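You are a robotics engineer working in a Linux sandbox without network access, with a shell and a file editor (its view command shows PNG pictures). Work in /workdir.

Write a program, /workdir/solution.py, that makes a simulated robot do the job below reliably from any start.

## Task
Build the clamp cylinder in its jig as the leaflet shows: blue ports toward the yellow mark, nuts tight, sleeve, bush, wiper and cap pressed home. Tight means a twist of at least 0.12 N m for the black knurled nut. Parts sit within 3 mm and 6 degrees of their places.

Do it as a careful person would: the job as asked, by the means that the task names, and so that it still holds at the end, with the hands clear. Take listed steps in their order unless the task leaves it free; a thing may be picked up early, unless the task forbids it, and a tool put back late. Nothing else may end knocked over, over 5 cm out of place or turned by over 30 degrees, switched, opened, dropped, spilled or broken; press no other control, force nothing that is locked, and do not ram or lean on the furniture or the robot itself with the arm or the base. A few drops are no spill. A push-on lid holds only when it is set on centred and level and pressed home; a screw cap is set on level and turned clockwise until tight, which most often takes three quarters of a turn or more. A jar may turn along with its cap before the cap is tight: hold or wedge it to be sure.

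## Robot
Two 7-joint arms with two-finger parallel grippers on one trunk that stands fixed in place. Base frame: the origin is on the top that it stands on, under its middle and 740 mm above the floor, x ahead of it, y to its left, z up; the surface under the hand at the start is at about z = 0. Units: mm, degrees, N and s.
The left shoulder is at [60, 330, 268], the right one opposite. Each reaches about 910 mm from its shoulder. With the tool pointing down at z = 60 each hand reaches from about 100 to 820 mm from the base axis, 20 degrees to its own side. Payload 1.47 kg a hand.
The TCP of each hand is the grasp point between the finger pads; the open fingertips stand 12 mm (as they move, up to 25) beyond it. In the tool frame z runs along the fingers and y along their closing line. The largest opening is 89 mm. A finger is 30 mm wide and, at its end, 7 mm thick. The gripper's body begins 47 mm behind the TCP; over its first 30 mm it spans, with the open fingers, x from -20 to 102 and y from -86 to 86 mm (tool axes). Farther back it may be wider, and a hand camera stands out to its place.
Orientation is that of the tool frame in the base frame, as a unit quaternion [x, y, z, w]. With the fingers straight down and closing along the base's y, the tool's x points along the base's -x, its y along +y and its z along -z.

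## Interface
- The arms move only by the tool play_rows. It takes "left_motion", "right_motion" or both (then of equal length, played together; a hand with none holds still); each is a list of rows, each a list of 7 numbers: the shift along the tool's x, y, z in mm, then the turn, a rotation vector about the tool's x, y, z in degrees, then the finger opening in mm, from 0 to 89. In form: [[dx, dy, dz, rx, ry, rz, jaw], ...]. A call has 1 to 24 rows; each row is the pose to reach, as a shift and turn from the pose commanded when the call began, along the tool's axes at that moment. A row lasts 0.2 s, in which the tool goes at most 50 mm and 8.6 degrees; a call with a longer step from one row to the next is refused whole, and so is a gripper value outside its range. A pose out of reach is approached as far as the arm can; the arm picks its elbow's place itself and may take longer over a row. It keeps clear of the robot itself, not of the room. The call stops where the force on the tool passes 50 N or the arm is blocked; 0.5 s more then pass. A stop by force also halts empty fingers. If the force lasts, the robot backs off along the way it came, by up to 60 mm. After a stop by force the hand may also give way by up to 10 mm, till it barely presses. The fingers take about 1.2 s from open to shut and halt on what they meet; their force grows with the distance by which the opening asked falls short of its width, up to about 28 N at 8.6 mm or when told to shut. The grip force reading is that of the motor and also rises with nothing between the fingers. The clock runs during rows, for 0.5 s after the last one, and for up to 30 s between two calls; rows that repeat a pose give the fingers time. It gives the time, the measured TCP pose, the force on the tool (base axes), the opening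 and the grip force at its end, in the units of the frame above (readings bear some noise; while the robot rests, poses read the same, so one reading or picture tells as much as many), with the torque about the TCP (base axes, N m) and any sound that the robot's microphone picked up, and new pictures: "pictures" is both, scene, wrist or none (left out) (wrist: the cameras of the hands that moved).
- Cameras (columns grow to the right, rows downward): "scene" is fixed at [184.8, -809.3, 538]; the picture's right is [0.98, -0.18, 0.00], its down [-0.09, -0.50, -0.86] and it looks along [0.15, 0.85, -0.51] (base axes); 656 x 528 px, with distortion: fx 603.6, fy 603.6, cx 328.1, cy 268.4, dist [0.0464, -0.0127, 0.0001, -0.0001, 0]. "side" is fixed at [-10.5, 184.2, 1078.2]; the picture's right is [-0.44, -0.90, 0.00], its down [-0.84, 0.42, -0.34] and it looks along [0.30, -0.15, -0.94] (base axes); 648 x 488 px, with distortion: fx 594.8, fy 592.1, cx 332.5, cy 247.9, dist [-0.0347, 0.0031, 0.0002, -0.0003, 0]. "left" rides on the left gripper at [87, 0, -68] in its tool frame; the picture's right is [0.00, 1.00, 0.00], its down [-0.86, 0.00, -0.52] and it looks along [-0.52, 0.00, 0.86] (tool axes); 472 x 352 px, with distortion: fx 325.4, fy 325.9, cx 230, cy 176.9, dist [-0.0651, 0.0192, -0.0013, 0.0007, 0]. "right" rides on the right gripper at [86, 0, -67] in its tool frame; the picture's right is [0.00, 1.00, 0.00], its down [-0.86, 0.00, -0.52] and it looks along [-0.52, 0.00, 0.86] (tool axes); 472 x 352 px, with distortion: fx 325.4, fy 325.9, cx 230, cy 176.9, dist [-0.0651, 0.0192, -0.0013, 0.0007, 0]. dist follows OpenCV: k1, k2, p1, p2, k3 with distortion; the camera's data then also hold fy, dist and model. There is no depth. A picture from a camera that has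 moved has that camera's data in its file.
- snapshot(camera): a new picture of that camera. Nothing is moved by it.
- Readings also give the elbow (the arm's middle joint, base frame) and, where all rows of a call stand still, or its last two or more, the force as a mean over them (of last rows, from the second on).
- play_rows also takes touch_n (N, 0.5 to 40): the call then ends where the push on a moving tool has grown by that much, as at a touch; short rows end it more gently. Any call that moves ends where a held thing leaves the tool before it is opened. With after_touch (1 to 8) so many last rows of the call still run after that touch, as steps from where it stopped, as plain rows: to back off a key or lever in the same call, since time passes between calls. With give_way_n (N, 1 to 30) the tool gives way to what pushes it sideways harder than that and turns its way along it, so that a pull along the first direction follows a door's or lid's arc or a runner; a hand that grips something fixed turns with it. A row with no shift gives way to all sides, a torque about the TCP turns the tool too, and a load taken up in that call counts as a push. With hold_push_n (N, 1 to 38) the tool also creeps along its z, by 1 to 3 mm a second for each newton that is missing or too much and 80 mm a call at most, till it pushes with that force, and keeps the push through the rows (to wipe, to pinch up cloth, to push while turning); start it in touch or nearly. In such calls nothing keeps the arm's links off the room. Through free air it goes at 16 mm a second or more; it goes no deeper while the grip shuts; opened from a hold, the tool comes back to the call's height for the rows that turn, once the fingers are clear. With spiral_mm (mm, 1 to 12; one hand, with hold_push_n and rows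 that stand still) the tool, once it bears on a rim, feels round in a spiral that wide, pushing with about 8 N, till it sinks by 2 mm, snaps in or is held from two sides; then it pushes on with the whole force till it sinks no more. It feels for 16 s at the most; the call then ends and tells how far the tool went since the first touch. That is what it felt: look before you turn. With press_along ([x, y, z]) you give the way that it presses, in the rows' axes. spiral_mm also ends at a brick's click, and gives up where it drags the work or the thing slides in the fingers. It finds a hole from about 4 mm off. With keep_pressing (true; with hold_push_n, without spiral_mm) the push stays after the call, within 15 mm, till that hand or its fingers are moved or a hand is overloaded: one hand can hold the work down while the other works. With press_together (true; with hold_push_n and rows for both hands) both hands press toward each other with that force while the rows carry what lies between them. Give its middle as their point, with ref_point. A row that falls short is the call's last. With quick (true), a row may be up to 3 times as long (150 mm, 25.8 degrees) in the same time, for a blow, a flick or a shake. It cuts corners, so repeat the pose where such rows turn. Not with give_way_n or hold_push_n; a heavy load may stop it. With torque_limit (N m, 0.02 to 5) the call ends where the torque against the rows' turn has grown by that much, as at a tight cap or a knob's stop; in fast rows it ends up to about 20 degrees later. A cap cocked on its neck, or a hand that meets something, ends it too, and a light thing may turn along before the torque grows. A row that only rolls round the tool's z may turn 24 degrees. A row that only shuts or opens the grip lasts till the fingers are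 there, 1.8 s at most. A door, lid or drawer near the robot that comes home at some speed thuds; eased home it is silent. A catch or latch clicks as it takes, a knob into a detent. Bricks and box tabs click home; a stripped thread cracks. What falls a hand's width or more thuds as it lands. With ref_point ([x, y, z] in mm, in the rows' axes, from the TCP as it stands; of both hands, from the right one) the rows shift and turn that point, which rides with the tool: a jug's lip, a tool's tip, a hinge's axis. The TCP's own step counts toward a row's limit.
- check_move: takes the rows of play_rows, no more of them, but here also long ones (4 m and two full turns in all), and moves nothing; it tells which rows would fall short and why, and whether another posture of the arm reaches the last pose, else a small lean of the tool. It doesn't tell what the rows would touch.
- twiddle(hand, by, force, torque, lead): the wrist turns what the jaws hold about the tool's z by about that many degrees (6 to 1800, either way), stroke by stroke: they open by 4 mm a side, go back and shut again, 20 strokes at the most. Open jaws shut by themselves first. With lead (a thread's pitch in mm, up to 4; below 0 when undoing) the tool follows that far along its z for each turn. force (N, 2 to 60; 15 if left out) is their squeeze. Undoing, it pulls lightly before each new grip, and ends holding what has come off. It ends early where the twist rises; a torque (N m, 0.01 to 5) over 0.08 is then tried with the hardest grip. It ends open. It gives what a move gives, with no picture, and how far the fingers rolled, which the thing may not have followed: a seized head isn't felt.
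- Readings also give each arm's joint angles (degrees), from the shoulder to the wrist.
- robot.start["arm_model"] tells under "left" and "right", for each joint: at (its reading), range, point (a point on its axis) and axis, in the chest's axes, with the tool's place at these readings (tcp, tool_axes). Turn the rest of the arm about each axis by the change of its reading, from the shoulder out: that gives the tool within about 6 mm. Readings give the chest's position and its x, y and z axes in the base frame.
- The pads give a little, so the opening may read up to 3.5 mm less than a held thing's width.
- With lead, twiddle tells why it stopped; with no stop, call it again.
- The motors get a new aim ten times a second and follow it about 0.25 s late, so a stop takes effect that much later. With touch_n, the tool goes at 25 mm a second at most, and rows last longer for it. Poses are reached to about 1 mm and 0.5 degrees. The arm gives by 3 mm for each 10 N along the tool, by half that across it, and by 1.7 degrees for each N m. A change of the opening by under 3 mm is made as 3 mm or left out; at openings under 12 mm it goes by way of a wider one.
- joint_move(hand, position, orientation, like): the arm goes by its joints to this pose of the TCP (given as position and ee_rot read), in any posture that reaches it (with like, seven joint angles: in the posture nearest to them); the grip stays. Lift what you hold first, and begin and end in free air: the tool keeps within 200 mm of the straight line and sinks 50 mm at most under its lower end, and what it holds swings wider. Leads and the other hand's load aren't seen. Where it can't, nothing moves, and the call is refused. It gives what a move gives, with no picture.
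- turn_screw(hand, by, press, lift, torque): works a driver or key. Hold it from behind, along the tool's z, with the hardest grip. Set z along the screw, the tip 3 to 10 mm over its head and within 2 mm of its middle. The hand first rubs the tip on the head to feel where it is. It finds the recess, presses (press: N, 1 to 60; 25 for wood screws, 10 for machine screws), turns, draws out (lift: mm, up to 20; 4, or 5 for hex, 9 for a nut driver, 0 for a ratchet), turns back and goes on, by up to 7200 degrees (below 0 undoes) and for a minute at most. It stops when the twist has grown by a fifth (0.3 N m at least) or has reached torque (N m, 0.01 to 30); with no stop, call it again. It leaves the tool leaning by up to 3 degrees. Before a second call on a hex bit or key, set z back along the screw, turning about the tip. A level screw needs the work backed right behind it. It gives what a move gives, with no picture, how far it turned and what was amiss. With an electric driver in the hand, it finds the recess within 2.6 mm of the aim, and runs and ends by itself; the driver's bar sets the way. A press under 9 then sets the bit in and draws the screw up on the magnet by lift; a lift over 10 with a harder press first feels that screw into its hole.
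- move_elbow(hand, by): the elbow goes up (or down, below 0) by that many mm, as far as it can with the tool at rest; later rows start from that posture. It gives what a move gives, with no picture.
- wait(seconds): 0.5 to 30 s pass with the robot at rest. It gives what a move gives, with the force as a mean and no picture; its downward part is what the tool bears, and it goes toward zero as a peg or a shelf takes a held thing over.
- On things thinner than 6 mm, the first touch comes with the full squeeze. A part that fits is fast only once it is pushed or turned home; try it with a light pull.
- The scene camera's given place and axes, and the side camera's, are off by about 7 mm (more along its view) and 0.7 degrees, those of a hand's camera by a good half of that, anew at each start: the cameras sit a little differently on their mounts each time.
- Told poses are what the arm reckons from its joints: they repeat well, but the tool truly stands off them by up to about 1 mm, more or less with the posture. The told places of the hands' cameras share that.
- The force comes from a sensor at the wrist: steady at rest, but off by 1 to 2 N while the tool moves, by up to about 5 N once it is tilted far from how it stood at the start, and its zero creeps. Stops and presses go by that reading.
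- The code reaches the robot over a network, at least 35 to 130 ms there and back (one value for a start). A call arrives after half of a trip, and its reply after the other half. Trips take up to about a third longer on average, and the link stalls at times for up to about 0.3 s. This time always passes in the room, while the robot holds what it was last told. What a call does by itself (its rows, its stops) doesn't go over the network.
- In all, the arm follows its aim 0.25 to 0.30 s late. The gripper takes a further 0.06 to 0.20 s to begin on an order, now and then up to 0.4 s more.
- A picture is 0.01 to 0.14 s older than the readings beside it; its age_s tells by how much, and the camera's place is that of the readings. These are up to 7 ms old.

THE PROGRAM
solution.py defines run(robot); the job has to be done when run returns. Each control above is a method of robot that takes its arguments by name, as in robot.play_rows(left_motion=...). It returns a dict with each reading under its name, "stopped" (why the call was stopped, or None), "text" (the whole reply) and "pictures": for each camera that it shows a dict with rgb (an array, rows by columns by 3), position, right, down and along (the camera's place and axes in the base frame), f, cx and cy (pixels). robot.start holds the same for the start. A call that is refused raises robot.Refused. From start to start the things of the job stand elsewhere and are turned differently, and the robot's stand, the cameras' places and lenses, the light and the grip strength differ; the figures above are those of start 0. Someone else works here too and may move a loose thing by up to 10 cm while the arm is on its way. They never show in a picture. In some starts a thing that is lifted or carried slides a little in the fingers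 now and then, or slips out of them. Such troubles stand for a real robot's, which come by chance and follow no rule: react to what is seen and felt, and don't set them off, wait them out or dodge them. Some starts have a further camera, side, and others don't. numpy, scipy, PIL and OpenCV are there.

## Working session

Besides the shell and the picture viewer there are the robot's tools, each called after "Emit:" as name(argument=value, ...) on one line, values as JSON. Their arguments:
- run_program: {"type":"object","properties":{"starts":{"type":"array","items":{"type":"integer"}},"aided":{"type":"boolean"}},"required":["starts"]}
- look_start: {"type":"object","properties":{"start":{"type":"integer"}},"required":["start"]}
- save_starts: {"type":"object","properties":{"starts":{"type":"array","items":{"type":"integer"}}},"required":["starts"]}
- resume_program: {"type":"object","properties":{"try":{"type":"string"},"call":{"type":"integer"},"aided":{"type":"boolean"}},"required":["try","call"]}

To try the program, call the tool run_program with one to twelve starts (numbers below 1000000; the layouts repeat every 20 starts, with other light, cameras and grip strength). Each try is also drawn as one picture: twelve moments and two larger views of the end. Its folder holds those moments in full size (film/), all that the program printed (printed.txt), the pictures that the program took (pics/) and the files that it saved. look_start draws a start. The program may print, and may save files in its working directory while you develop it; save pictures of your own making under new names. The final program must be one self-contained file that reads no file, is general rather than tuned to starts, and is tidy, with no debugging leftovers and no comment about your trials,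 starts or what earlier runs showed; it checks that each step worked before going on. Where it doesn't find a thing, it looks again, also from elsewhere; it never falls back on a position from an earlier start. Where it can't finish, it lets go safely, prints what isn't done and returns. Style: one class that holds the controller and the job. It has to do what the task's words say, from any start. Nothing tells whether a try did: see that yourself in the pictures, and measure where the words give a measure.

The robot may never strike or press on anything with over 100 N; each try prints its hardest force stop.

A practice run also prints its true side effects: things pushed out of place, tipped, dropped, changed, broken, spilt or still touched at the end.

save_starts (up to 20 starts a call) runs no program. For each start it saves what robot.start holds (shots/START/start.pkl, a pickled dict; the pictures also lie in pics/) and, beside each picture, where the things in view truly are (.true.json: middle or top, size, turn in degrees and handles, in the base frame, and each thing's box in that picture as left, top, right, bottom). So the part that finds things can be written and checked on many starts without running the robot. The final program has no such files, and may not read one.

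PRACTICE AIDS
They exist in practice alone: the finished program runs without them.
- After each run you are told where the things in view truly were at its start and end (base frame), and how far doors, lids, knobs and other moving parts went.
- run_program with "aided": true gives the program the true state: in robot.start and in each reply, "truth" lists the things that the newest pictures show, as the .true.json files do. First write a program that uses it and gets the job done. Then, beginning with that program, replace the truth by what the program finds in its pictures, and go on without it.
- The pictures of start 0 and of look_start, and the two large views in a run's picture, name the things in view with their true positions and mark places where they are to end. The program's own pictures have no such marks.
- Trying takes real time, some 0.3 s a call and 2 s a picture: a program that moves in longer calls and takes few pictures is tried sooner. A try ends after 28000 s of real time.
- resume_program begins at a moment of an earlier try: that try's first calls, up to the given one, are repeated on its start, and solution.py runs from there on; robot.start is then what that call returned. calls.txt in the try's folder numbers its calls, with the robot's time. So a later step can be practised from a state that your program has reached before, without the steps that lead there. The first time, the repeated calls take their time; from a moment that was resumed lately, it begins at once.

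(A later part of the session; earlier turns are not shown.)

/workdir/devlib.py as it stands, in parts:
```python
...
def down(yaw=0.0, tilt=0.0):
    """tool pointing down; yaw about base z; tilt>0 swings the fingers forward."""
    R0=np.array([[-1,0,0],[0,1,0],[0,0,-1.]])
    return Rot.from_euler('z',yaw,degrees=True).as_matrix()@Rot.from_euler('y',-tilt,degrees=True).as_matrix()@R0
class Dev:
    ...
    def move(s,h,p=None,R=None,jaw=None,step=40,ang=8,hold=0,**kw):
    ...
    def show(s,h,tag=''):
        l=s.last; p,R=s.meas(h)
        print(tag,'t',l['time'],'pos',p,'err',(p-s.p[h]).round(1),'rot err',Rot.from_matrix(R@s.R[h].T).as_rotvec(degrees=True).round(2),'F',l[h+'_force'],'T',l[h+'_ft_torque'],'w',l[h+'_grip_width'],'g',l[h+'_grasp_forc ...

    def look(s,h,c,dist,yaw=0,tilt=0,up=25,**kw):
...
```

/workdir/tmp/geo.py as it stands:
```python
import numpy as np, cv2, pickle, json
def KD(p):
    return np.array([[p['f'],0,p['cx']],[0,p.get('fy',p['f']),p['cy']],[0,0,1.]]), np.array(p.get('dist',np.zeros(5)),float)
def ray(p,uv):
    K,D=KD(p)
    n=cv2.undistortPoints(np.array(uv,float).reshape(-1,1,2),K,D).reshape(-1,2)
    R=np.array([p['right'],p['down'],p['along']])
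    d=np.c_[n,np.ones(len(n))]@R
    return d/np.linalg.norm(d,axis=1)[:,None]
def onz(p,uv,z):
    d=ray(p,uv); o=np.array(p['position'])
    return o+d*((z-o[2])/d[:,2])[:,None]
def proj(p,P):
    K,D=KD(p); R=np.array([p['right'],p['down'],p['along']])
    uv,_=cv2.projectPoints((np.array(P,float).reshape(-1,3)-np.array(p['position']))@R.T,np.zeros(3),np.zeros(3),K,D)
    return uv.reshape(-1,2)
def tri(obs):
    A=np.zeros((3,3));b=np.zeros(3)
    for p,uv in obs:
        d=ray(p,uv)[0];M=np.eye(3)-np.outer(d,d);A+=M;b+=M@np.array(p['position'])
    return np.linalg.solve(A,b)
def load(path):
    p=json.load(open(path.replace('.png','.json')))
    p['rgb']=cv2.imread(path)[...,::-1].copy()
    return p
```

View /workdir/tmp/a.png

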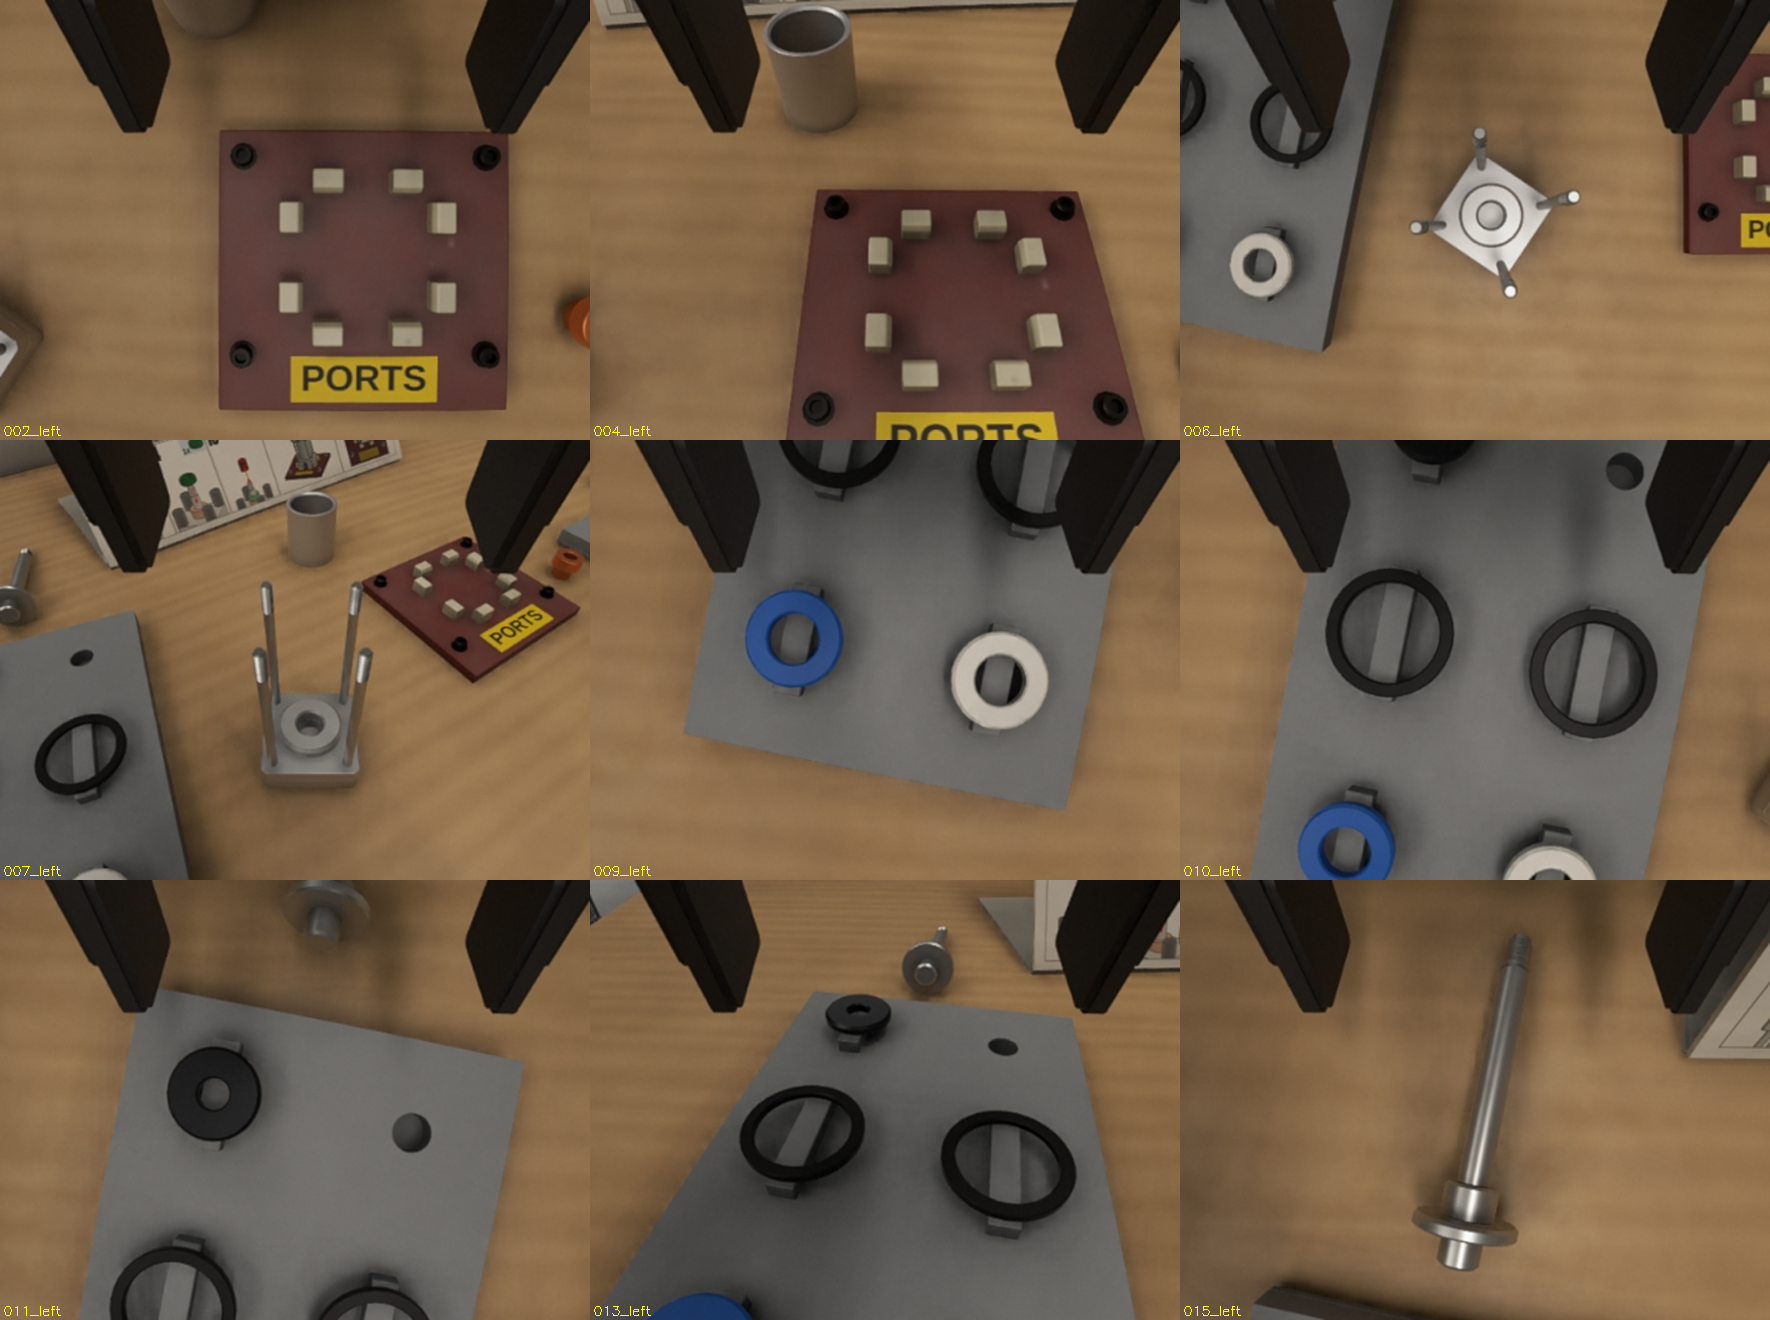

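View /workdir/tmp/b.png

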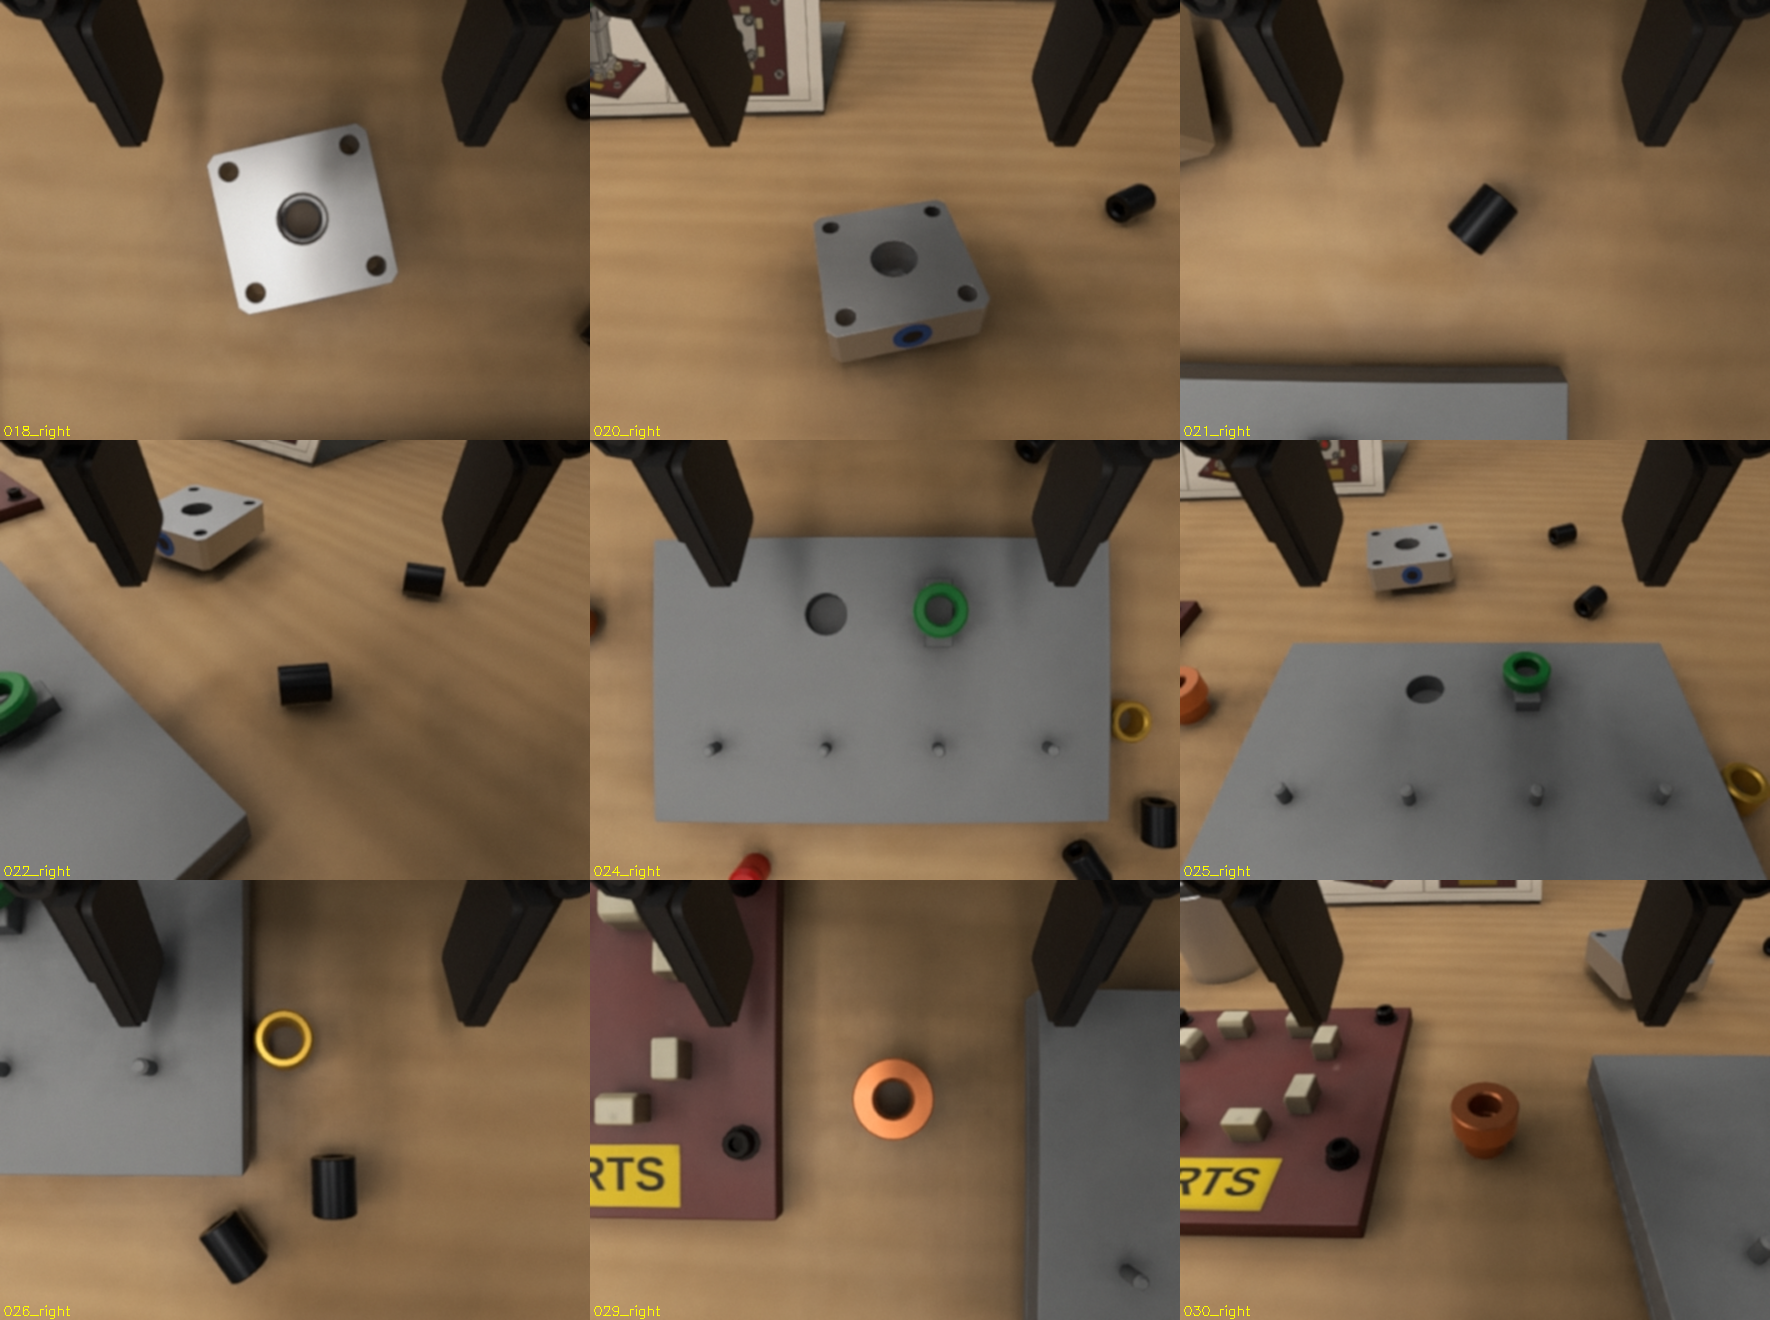

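```bash
cd /workdir; cat > tmp/rect.py <<'E'
import sys; sys.path.insert(0,'/workdir/tmp')
from geo import *
def rect(p,o,ex,ey,half,sc=6,grid=10,gain=1.0):
    """picture on plane through o; ex -> right, ey -> up"""
    hx,hy=(half,half) if np.isscalar(half) else half
    a=np.arange(-hx,hx,1/sc); b=np.arange(hy,-hy,-1/sc)
    A,B=np.meshgrid(a,b)
    P=np.array(o,float)+A[...,None]*np.array(ex,float)+B[...,None]*np.array(ey,float)
    uv=proj(p,P).reshape(A.shape+(2,)).astype(np.float32)
    im=cv2.remap(p['rgb'],uv[...,0],uv[...,1],cv2.INTER_CUBIC)
    im=np.clip(im*gain,0,255).astype(np.uint8)
    if grid:
        ov=im.copy()
        for g in range(-int(hx//grid)*grid,int(hx)+1,grid):
            x=int(round((g+hx)*sc)); cv2.line(ov,(x,0),(x,im.shape[0]),(0,255,255),1); 
        for g in range(-int(hy//grid)*grid,int(hy)+1,grid):
            y=int(round((hy-g)*sc)); cv2.line(ov,(0,y),(im.shape[1],y),(0,255,255),1)
        im=cv2.addWeighted(im,0.7,ov,0.3,0)
        for g in range(-int(hx//grid)*grid,int(hx)+1,grid): cv2.putText(im,str(g),(int((g+hx)*sc)-8,10),0,0.35,(255,255,0),1)
        for g in range(-int(hy//grid)*grid,int(hy)+1,grid): cv2.putText(im,str(g),(0,int((hy-g)*sc)+4),0,0.35,(255,255,0),1)
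    return im
def top(p,c,half,yaw=0,**k):
    a=np.radians(yaw)
    return rect(p,c,[np.sin(a),-np.cos(a),0],[np.cos(a),np.sin(a),0],half,**k)
def save(ims,cols,out='/workdir/tmp/a.png'):
    H=max(i.shape[0] for i in ims);W=max(i.shape[1] for i in ims)
    ims=[cv2.copyMakeBorder(i,0,H-i.shape[0],0,W-i.shape[1],0) for i in ims]
    while len(ims)%cols: ims.append(np.zeros_like(ims[0]))
    cv2.imwrite(out,np.vstack([np.hstack(ims[i:i+cols]) for i in range(0,len(ims),cols)])[...,::-1])
E
python3 - <<'E'
import sys; sys.path.insert(0,'/workdir/tmp')
from rect import *
L=lambda n:load(f'/workdir/runs/004_start0/pics/{n}.png')
ims=[top(L('002_left'),[370,47,20],72,sc=4),
top(L('018_right'),[453,-164,27],36,yaw=13,sc=8),
top(L('015_left'),[589,384,13],72,yaw=-13,sc=4),
top(L('006_left'),[300,251,24],36,yaw=-34,sc=8),
top(L('009_left'),[286,474,32],28.8,sc=10),
top(L('010_left'),[374,456,30],36,sc=8)]
save(ims,3)
E
```

```text
(no output)
```

View /workdir/tmp/a.png

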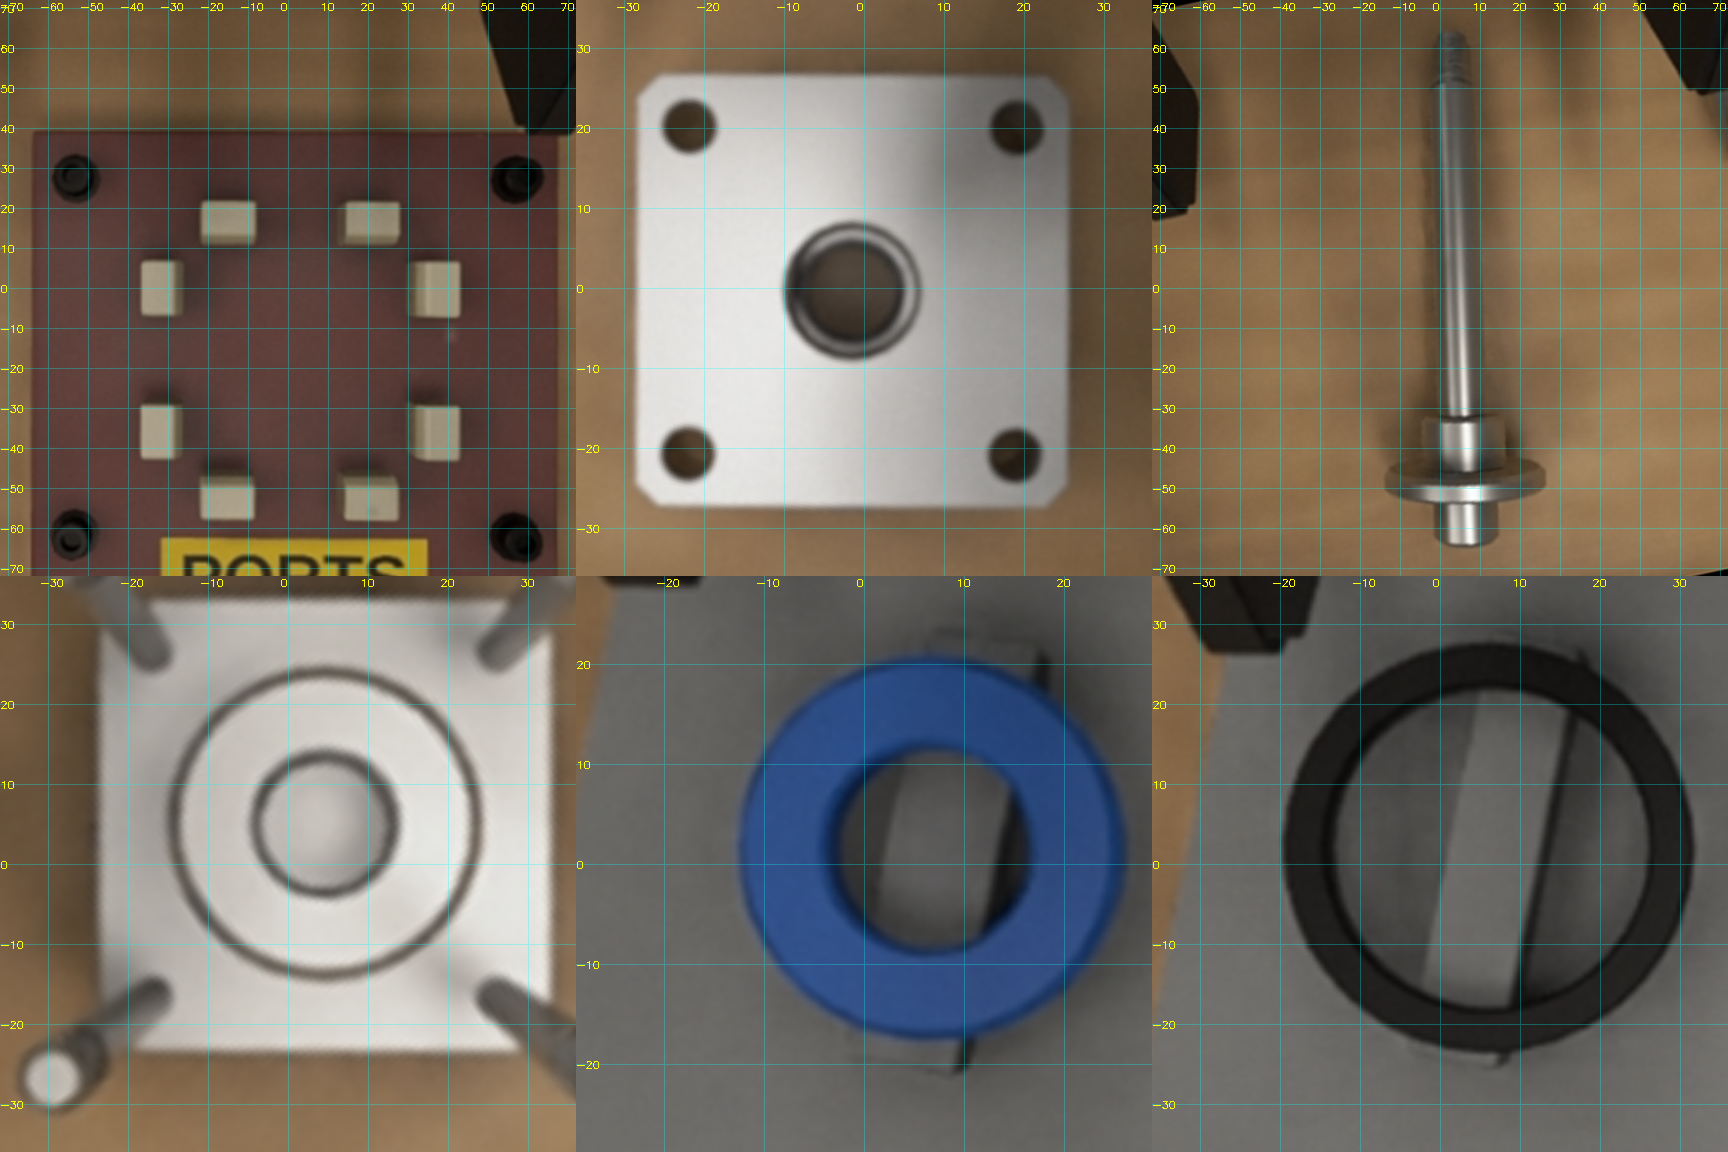

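```bash
cd /workdir; cat > solution.py <<'E'
import os,sys,time,pickle
def run(robot):
    sys.path.insert(0,'/workdir')
    import numpy as np
    from devlib import Dev,down,Rot
    d=Dev(robot)
    log=[]
    t0=time.time()
    def rec(tag,h):
        log.append((tag,h,{k:v for k,v in d.last.items()}))
    d.move('left',[300,450,330])
    for h,sg in (('right',1),('left',-1)):
        for yaw,tilt,dist in ((0,0,230),(0,-30,210),(-50,-30,210),(-50,0,230),(-100,0,230),(-100,-30,210),(-150,-15,210),(-70,-15,300),(-20,-15,170)):
            if h=='left': yaw=-yaw*0.5
            d.look(h,[352,44,15],dist+(20 if h=='left' else 0),yaw,tilt,up=15); rec('jig',h)
        d.move(h,d.p[h]+[0,0,120])
        d.move(h,[350,-sg*400,330],down())
    print('real',time.time()-t0)
    # fingertip heights
    h='right'
    d.move(h,[470,-30,150],down())
    for jaw in (89,70,55,40,25,12,0):
        d.move(h,[470,-30,32],jaw=jaw,hold=4)
        d.move(h,[470,-30,0],step=1.5,touch_n=3)
        d.show(h,f'touch {jaw}')
        d.move(h,[470,-30,32])
    print('real',time.time()-t0)
    # gripper seen by the other hand
    d.move(h,[420,-60,230],down(),jaw=89)
    R=down(-90,55)
    along=R@np.array([-0.52,0,0.86])
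    d.move('left',[420,300,330])
    d.look('left',[420,-60,290],330,-90,59,up=45); rec('side',h)
    d.move(h,None,down(-90))
    for jaw in (89,52,39,20,0):
        d.move(h,jaw=jaw,hold=4)
        d.look('left',[420,-60,270],260,-90,59,up=35); rec(f'front{jaw}',h)
    d.move(h,None,down(0),jaw=20)
    d.look('left',[400,-60,270],260,-90,59,up=35); rec(f'side20',h)
    print('real',time.time()-t0)
    pickle.dump(log,open('log.pkl','wb'))
E
```

```text
(no output)
```

Emit:
run_program(starts=[0])

```text
start 0: the program ran to its end; ended at 115 s after 61 calls; force stops 0; side effects: none; picture: runs/005_start0/film.png
truly, at the start (base frame, mm): end cover middle [300.0, 251.0, 59.0], turned 146.0 degrees; piston rod middle [589.0, 384.0, 13.0], turned 77.0 degrees; black gasket middle [374.0, 456.0, 28.0], turned -101.0 degrees; black gasket middle [358.0, 374.0, 28.0], turned -101.0 degrees; blue piston seal middle [286.0, 474.0, 29.0], turned -101.0 degrees; white guide ring middle [270.0, 391.0, 29.0], turned -101.0 degrees; dark piston plate middle [463.0, 439.0, 29.0], turned -101.0 degrees; cylinder barrel middle [482.0, 125.0, 28.0], turned -18.0 degrees; rod cover middle [453.0, -164.0, 14.0], turned -77.0 degrees; brass cushion sleeve middle [270.0, -333.0, 7.0], turned -102.0 degrees; bronze rod bush middle [318.0, -61.0, 12.0], turned 70.0 degrees; green wiper ring middle [320.0, -240.0, 30.0], turned -90.0 degrees; red thread cap middle [195.0, -151.0, 9.0], turned 123.0 degrees; black knurled nut middle [408.0, -292.0, 8.0], turned -137.0 degrees; black knurled nut middle [506.0, -287.0, 8.0], turned -173.0 degrees; black knurled nut middle [220.0, -350.0, 8.0], turned 81.0 degrees
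truly, at the end (base frame, mm): end cover middle [300.0, 251.0, 59.0], turned 146.0 degrees; piston rod middle [589.0, 384.0, 13.0], turned 77.0 degrees; black gasket middle [374.0, 456.0, 28.0], turned -101.0 degrees; black gasket middle [358.0, 374.0, 28.0], turned -101.0 degrees; blue piston seal middle [286.0, 474.0, 29.0], turned -101.0 degrees; white guide ring middle [270.0, 391.0, 29.0], turned -101.0 degrees; dark piston plate middle [463.0, 439.0, 29.0], turned -101.0 degrees; cylinder barrel middle [482.0, 125.0, 28.0], turned -18.0 degrees; rod cover middle [453.0, -164.0, 14.0], turned -77.0 degrees; brass cushion sleeve middle [270.0, -333.0, 7.0], turned -102.0 degrees; bronze rod bush middle [318.0, -61.0, 12.0], turned 70.0 degrees; green wiper ring middle [320.0, -240.0, 30.0], turned -90.0 degrees; red thread cap middle [195.0, -151.0, 9.0], turned 123.0 degrees; black knurled nut middle [408.0, -292.0, 8.0], turned -137.0 degrees; black knurled nut middle [506.0, -287.0, 8.0], turned -173.0 degrees; black knurled nut middle [220.0, -350.0, 8.0], turned 81.0 degrees
 0.289]
left_force: [-0.3, 0.4, -0.6]
left_ft_torque: [-0.1, -0.06, -0.01]
left_grip_width: 88.7
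left_grasp_force: 0.0
left_joint angles: [120.8, -115.3, -37.2, 131.6, -65.5, 97.5, -175.4]
left_elbow: [231.8, 557.0, 
 t 102.6 pos [418.7 190.8 366.5] err [0. 0. 0.] rot err [0. 0. 0.] F [-0.3, 0.4, -0.6] T [-0.1, -0.06, -0.01] w 88.7 g 0.0 J [120.8, -115.3, -37.2, 131.6, -65.5, 97.5, -175.4]
SHORT [-1.8        88.22992861 23.04323995] time: 105.5
left_position: [418.2, 187.9, 366.7]
left_ee_rot: [0.515, 0.752, -0.293, 0.289]
left_force: [-0.5, 0.3, -0.5]
left_ft_torque: [-0.07, -0.09, 0.01]
left_grip_width: 88.7
left_grasp_force: 0.0
left_joint angles: [121.1, -115.3, -37.4, 131.6, -65.5, 97.1, -175.5]
left_elbow: [233.0, 556.0, 
 t 105.5 pos [418.2 187.9 366.7] err [0. 0. 0.] rot err [0. 0. 0.] F [-0.5, 0.3, -0.5] T [-0.07, -0.09, 0.01] w 88.7 g 0.0 J [121.1, -115.3, -37.4, 131.6, -65.5, 97.1, -175.5]
SHORT [-2.2        84.62992861 23.14323995] time: 108.3
left_position: [417.8, 184.3, 366.8]
left_ee_rot: [0.515, 0.752, -0.293, 0.288]
left_force: [-0.6, 0.5, -0.5]
left_ft_torque: [-0.1, -0.09, 0.02]
left_grip_width: 88.7
left_grasp_force: 0.1
left_joint angles: [121.3, -115.1, -37.6, 131.8, -65.7, 96.8, -175.2]
left_elbow: [233.9, 555.0, 1
 t 108.3 pos [417.8 184.3 366.8] err [0. 0. 0.] rot err [0. 0. 0.] F [-0.6, 0.5, -0.5] T [-0.1, -0.09, 0.02] w 88.7 g 0.1 J [121.3, -115.1, -37.6, 131.8, -65.7, 96.8, -175.2]
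SHORT [-2.6        81.82992861 23.54323995] time: 111.2
left_position: [417.4, 181.5, 367.2]
left_ee_rot: [0.517, 0.749, -0.294, 0.291]
left_force: [-0.4, 0.3, -0.5]
left_ft_torque: [-0.08, -0.08, 0.01]
left_grip_width: 88.7
left_grasp_force: 0.1
left_joint angles: [121.5, -115.3, -37.8, 132.0, -65.9, 96.3, -175.3]
left_elbow: [235.0, 554.0, 
 t 111.2 pos [417.4 181.5 367.2] err [0. 0. 0.] rot err [0. 0. 0.] F [-0.4, 0.3, -0.5] T [-0.08, -0.08, 0.01] w 88.7 g 0.1 J [121.5, -115.3, -37.8, 132.0, -65.9, 96.3, -175.3]
SHORT [17.         78.72992861 23.54323995] time: 115.0
left_position: [417.0, 178.4, 367.2]
left_ee_rot: [0.519, 0.747, -0.296, 0.29]
left_force: [-0.5, 0.2, -0.6]
left_ft_torque: [-0.09, -0.08, 0.01]
left_grip_width: 88.7
left_grasp_force: 0.1
left_joint angles: [121.8, -115.1, -38.0, 131.9, -65.8, 96.1, -175.5]
left_elbow: [237.2, 553.0, 1
 t 115.0 pos [417.  178.4 367.2] err [0. 0. 0.] rot err [0. 0. 0.] F [-0.5, 0.2, -0.6] T [-0.09, -0.08, 0.01] w 88.7 g 0.1 J [121.8, -115.1, -38.0, 131.9, -65.8, 96.1, -175.5]
real 121.85497617721558
```

```bash
cd /workdir; cut -c1-230 runs/005_start0/printed.txt
```

```text
 t 4.5 pos [330.7  44.2 152.8] err [-0.6  0.2 -0.8] rot err [0. 0. 0.] F [-0.2, 0.1, 0.1] T [-0.01, -0.03, 0.01] w 88.7 g 0.1 J [48.8, 3.9, 5.4, 125.4, -0.5, 50.8, -125.5]
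 t 6.1 pos [403.7  44.2 124.7] err [-0.1  0.2 -0.6] rot err [-0.11  0.02  0.03] F [-0.5, -0.2, 0.3] T [0.01, -0.07, -0.01] w 88.7 g 0.1 J [36.0, 32.0, 3.8, 90.6, 16.7, 81.8, -146.3]
 t 8.3 pos [385.7   3.9 124.8] err [ 0.4 -0.4 -0.5] rot err [ 0.06  0.28 -0.06] F [-0.2, 0.1, 0.2] T [-0.03, -0.03, -0.01] w 88.7 g 0.1 J [33.1, 10.6, 0.7, 124.6, 37.4, 54.9, -120.8]
 t 9.9 pos [338.7  60.2 153.7] err [0.  0.3 0.1] rot err [-0.   -0.   -0.16] F [-0.3, 0.1, 0.0] T [-0.01, -0.04, 0.0] w 88.7 g 0.0 J [48.9, 6.9, 5.7, 121.6, -0.9, 51.5, -74.7]
 t 12.2 pos [355.9  64.4 153.6] err [0.3 0.  0. ] rot err [-0.07  0.09 -0.14] F [-0.4, 0.1, 0.1] T [-0.02, -0.04, 0.0] w 88.7 g 0.1 J [50.4, 9.3, 2.8, 118.5, -0.5, 52.3, -26.4]
 t 13.8 pos [343.6  -7.5 125.7] err [ 0.6 -0.5  0.4] rot err [ 0.21  0.11 -0.21] F [-0.3, 0.3, 0.1] T [-0.05, -0.03, -0.03] w 88.7 g 0.0 J [51.5, -7.6, -3.5, 151.3, 56.9, 18.1, -83.9]
 t 16.0 pos [333.9  33.2 134.8] err [ 0.5 -0.1 -0.1] rot err [-0.09 -0.36 -0.22] F [-0.2, 0.0, 0.0] T [0.02, -0.02, 0.0] w 88.7 g 0.1 J [30.3, -2.9, 24.2, 141.4, -11.5, 27.8, 34.4]
 t 19.0 pos [350.5  47.3 221.6] err [-0.2 -0.2 -0.2] rot err [ 0.04 -0.15 -0.06] F [-0.1, -0.1, 0.0] T [0.02, -0.02, -0.01] w 88.7 g 0.0 J [35.2, -3.2, 11.8, 124.0, 17.5, 53.4, -72.7]
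 t 21.2 pos [382.8  32.7  96.3] err [ 0.1 -0.1 -0. ] rot err [0.2  0.14 0.11] F [-0.5, -0.3, 0.2] T [0.03, -0.09, -0.01] w 88.7 g 0.0 J [36.1, 17.9, 7.3, 116.7, 14.2, 53.3, -126.2]
 t 29.3 pos [320.3  44.2 170.8] err [-0.6  0.2  0. ] rot err [0. 0. 0.] F [0.1, 0.3, -0.1] T [-0.04, 0.0, 0.0] w 88.7 g 0.0 J [102.1, -19.1, -52.1, 138.7, -18.5, 54.8, -117.6]
 t 30.9 pos [403.6  43.9 145.2] err [ 0.2 -0.1 -0.2] rot err [ 0.03 -0.09  0.11] F [0.7, 0.0, -0.1] T [0.0, 0.09, 0.02] w 88.7 g 0.0 J [77.9, 32.9, -56.1, 101.8, 36.2, 91.5, -170.1]
 t 32.6 pos [398.1  65.6 145.6] err [-0.5 -0.1  0.2] rot err [-0.25  0.1   0.04] F [0.3, 0.4, -0.3] T [-0.05, 0.07, 0.03] w 88.7 g 0.2 J [84.1, 25.9, -65.1, 114.8, 43.0, 84.0, -155.0]
 t 34.2 pos [324.1  31.1 171. ] err [0.3 0.2 0.2] rot err [-0.22 -0.05  0.18] F [0.1, 0.2, 0.0] T [-0.03, 0.03, -0.01] w 88.7 g 0.1 J [152.2, 31.3, -109.4, 135.2, 34.2, 60.9, -133.3]
 t 35.8 pos [331.7  20.  170.8] err [-0.3 -0.2  0. ] rot err [-0.05  0.1   0.05] F [0.0, 0.5, 0.0] T [-0.07, 0.0, 0.0] w 88.7 g 0.1 J [145.1, 35.1, -103.9, 131.9, 38.6, 63.7, -111.3]
 t 37.4 pos [385.2  83.4 145.4] err [0.2 0.  0. ] rot err [-0.12 -0.11  0.15] F [0.1, 0.2, -0.1] T [-0.04, 0.02, 0.01] w 88.7 g 0.0 J [121.4, -7.8, -96.7, 132.8, 25.6, 57.0, -120.9]
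 t 39.0 pos [356.5  59.3 154.7] err [ 0.4 -0.   0.5] rot err [-0.1  -0.17 -0.06] F [0.0, 0.5, -0.2] T [-0.07, 0.01, -0.01] w 88.7 g 0.0 J [139.9, 34.6, -109.5, 139.6, 55.0, 63.3, -108.2]
 t 41.1 pos [344.   38.8 241.3] err [-0.4  0.1  0.2] rot err [-0.08 -0.09 -0.13] F [0.0, 0.4, -0.2] T [-0.06, 0.01, 0.0] w 88.7 g 0.0 J [142.7, 26.4, -114.7, 123.0, 37.2, 80.2, -131.6]
 t 42.7 pos [378.3  49.2 115.6] err [-0.4  0.5 -0. ] rot err [ 0.13  0.12 -0.18] F [0.2, 0.6, 0.0] T [-0.07, 0.02, 0.01] w 88.7 g 0.1 J [100.5, 20.3, -67.9, 124.3, 32.3, 64.1, -156.5]
real 60.583823442459106
STOP stopped in row 15 (right hand): the force on the tool changed by as much as was asked; the commanded pose now lies on the row's line, as far along as the tool got
touch 89 t 56.0 pos [470.1 -29.7  12.3] err [0. 0. 0.] rot err [0. 0. 0.] F [-0.6, -0.3, 1.0] T [-0.02, -0.05, -0.01] w 88.7 g 0.4 J [50.9, 28.2, -14.7, 119.5, 12.6, 33.8, -152.6]
STOP stopped in row 12 (right hand): the force on the tool changed by as much as was asked; the commanded pose now lies on the row's line, as far along as the tool got
touch 70 t 61.8 pos [470.1 -29.5  18.6] err [0. 0. 0.] rot err [0. 0. 0.] F [-0.4, -0.1, 0.7] T [-0.04, -0.05, 0.0] w 70.1 g 0.9 J [50.5, 27.3, -14.4, 119.6, 11.8, 34.5, -152.0]
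STOP stopped in row 9 (right hand): the force on the tool changed by as much as was asked; the commanded pose now lies on the row's line, as far along as the tool got
touch 55 t 67.0 pos [469.8 -30.9  22.1] err [0. 0. 0.] rot err [0. 0. 0.] F [-0.1, -0.3, 0.9] T [0.02, -0.01, 0.0] w 54.9 g 0.3 J [50.2, 26.7, -14.2, 119.8, 11.3, 34.8, -151.7]
STOP stopped in row 7 (right hand): the force on the tool changed by as much as was asked; the commanded pose now lies on the row's line, as far along as the tool got
touch 40 t 71.8 pos [470.1 -30.4  24.3] err [0. 0. 0.] rot err [0. 0. 0.] F [0.0, 0.1, 0.3] T [0.0, -0.01, 0.01] w 40.0 g 0.0 J [49.9, 26.4, -13.9, 119.7, 10.9, 35.0, -151.5]
STOP stopped in row 7 (right hand): the force on the tool changed by as much as was asked; the commanded pose now lies on the row's line, as far along as the tool got
touch 25 t 76.6 pos [469.8 -29.7  25.2] err [0. 0. 0.] rot err [0. 0. 0.] F [-0.4, -0.3, 0.6] T [0.02, -0.05, 0.0] w 24.8 g 0.5 J [49.7, 26.3, -13.7, 119.6, 10.6, 35.1, -151.2]
STOP stopped in row 7 (right hand): the force on the tool changed by as much as was asked; the commanded pose now lies on the row's line, as far along as the tool got
touch 12 t 81.4 pos [470.1 -29.6  25.2] err [0. 0. 0.] rot err [0. 0. 0.] F [-0.3, 0.0, 0.7] T [-0.03, -0.01, -0.01] w 12.1 g 0.0 J [49.4, 26.3, -13.3, 119.6, 10.4, 35.1, -151.0]
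STOP stopped in row 7 (right hand): the force on the tool changed by as much as was asked; the commanded pose now lies on the row's line, as far along as the tool got
touch 0 t 86.2 pos [469.9 -30.3  24.3] err [0. 0. 0.] rot err [0. 0. 0.] F [-0.2, -0.3, 0.9] T [0.01, 0.0, 0.01] w 0.0 g 22.4 J [49.1, 26.3, -13.1, 119.8, 10.3, 34.9, -151.0]
real 91.2588562965393
SHORT [-0.5        27.15312866 -7.91099919] time: 94.1
left_position: [419.5, 197.2, 365.6]
left_ee_rot: [0.509, 0.758, -0.29, 0.286]
left_force: [-0.5, 0.3, -0.6]
left_ft_torque: [-0.09, -0.08, 0.01]
left_grip_width: 88.7
left_grasp_force: 0.0
left_joint angles: [120.4, -115.7, -36.9, 131.4, -65.2, 98.3, -175.4]
left_elbow: [229.9, 558.1, 17
 t 94.1 pos [419.5 197.2 365.6] err [0. 0. 0.] rot err [0. 0. 0.] F [-0.5, 0.3, -0.6] T [-0.09, -0.08, 0.01] w 88.7 g 0.0 J [120.4, -115.7, -36.9, 131.4, -65.2, 98.3, -175.4]
SHORT [-0.8        94.42992861 22.24323995] time: 99.5
left_position: [419.2, 194.1, 365.9]
left_ee_rot: [0.509, 0.757, -0.288, 0.29]
left_force: [-0.4, 0.5, -0.5]
left_ft_torque: [-0.1, -0.07, 0.0]
left_grip_width: 88.7
left_grasp_force: 0.1
left_joint angles: [120.4, -115.5, -37.0, 131.8, -65.6, 97.7, -175.3]
left_elbow: [229.8, 558.0, 180.
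 t 99.5 pos [419.2 194.1 365.9] err [0. 0. 0.] rot err [0. 0. 0.] F [-0.4, 0.5, -0.5] T [-0.1, -0.07, 0.0] w 88.7 g 0.1 J [120.4, -115.5, -37.0, 131.8, -65.6, 97.7, -175.3]
SHORT [-1.3        91.12992861 22.84323995] time: 102.6
left_position: [418.7, 190.8, 366.5]
left_ee_rot: [0.513, 0.755, -0.289, 0.289]
left_force: [-0.3, 0.4, -0.6]
left_ft_torque: [-0.1, -0.06, -0.01]
left_grip_width: 88.7
left_grasp_force: 0.0
left_joint angles: [120.8, -115.3, -37.2, 131.6, -65.5, 97.5, -175.4]
left_elbow: [231.8, 557.0, 
 t 102.6 pos [418.7 190.8 366.5] err [0. 0. 0.] rot err [0. 0. 0.] F [-0.3, 0.4, -0.6] T [-0.1, -0.06, -0.01] w 88.7 g 0.0 J [120.8, -115.3, -37.2, 131.6, -65.5, 97.5, -175.4]
SHORT [-1.8        88.22992861 23.04323995] time: 105.5
left_position: [418.2, 187.9, 366.7]
left_ee_rot: [0.515, 0.752, -0.293, 0.289]
left_force: [-0.5, 0.3, -0.5]
left_ft_torque: [-0.07, -0.09, 0.01]
left_grip_width: 88.7
left_grasp_force: 0.0
left_joint angles: [121.1, -115.3, -37.4, 131.6, -65.5, 97.1, -175.5]
left_elbow: [233.0, 556.0, 
 t 105.5 pos [418.2 187.9 366.7] err [0. 0. 0.] rot err [0. 0. 0.] F [-0.5, 0.3, -0.5] T [-0.07, -0.09, 0.01] w 88.7 g 0.0 J [121.1, -115.3, -37.4, 131.6, -65.5, 97.1, -175.5]
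SHORT [-2.2        84.62992861 23.14323995] time: 108.3
left_position: [417.8, 184.3, 366.8]
left_ee_rot: [0.515, 0.752, -0.293, 0.288]
left_force: [-0.6, 0.5, -0.5]
left_ft_torque: [-0.1, -0.09, 0.02]
left_grip_width: 88.7
left_grasp_force: 0.1
left_joint angles: [121.3, -115.1, -37.6, 131.8, -65.7, 96.8, -175.2]
left_elbow: [233.9, 555.0, 1
 t 108.3 pos [417.8 184.3 366.8] err [0. 0. 0.] rot err [0. 0. 0.] F [-0.6, 0.5, -0.5] T [-0.1, -0.09, 0.02] w 88.7 g 0.1 J [121.3, -115.1, -37.6, 131.8, -65.7, 96.8, -175.2]
SHORT [-2.6        81.82992861 23.54323995] time: 111.2
left_position: [417.4, 181.5, 367.2]
left_ee_rot: [0.517, 0.749, -0.294, 0.291]
left_force: [-0.4, 0.3, -0.5]
left_ft_torque: [-0.08, -0.08, 0.01]
left_grip_width: 88.7
left_grasp_force: 0.1
left_joint angles: [121.5, -115.3, -37.8, 132.0, -65.9, 96.3, -175.3]
left_elbow: [235.0, 554.0, 
 t 111.2 pos [417.4 181.5 367.2] err [0. 0. 0.] rot err [0. 0. 0.] F [-0.4, 0.3, -0.5] T [-0.08, -0.08, 0.01] w 88.7 g 0.1 J [121.5, -115.3, -37.8, 132.0, -65.9, 96.3, -175.3]
SHORT [17.         78.72992861 23.54323995] time: 115.0
left_position: [417.0, 178.4, 367.2]
left_ee_rot: [0.519, 0.747, -0.296, 0.29]
left_force: [-0.5, 0.2, -0.6]
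left_ft_torque: [-0.09, -0.08, 0.01]
left_grip_width: 88.7
left_grasp_force: 0.1
left_joint angles: [121.8, -115.1, -38.0, 131.9, -65.8, 96.1, -175.5]
left_elbow: [237.2, 553.0, 1
 t 115.0 pos [417.  178.4 367.2] err [0. 0. 0.] rot err [0. 0. 0.] F [-0.5, 0.2, -0.6] T [-0.09, -0.08, 0.01] w 88.7 g 0.1 J [121.8, -115.1, -38.0, 131.9, -65.8, 96.1, -175.5]
real 121.85497617721558
```

```bash
cd /workdir; python3 - <<'E'
import sys; sys.path.insert(0,'/workdir/tmp')
from rect import *
from scipy.spatial.transform import Rotation as Rot
log=pickle.load(open('runs/005_start0/log.pkl','rb'))
ims=[]
for tag,h,r in log:
    if tag in('side','front89','front39','front20','side20'):
        p=r['pictures']['left']; R=Rot.from_quat(r['right_ee_rot']).as_matrix(); t=np.array(r['right_position'])
        ex=R[:,0] if tag.startswith('side') else R[:,1]
        ims.append(rect(p,t-R[:,2]*60+(ex*25 if tag.startswith('side') else 0),ex,-R[:,2],(100,100),sc=2.8,grid=20,gain=1.8))
save(ims,3)
E
```

```text
(no output)
```

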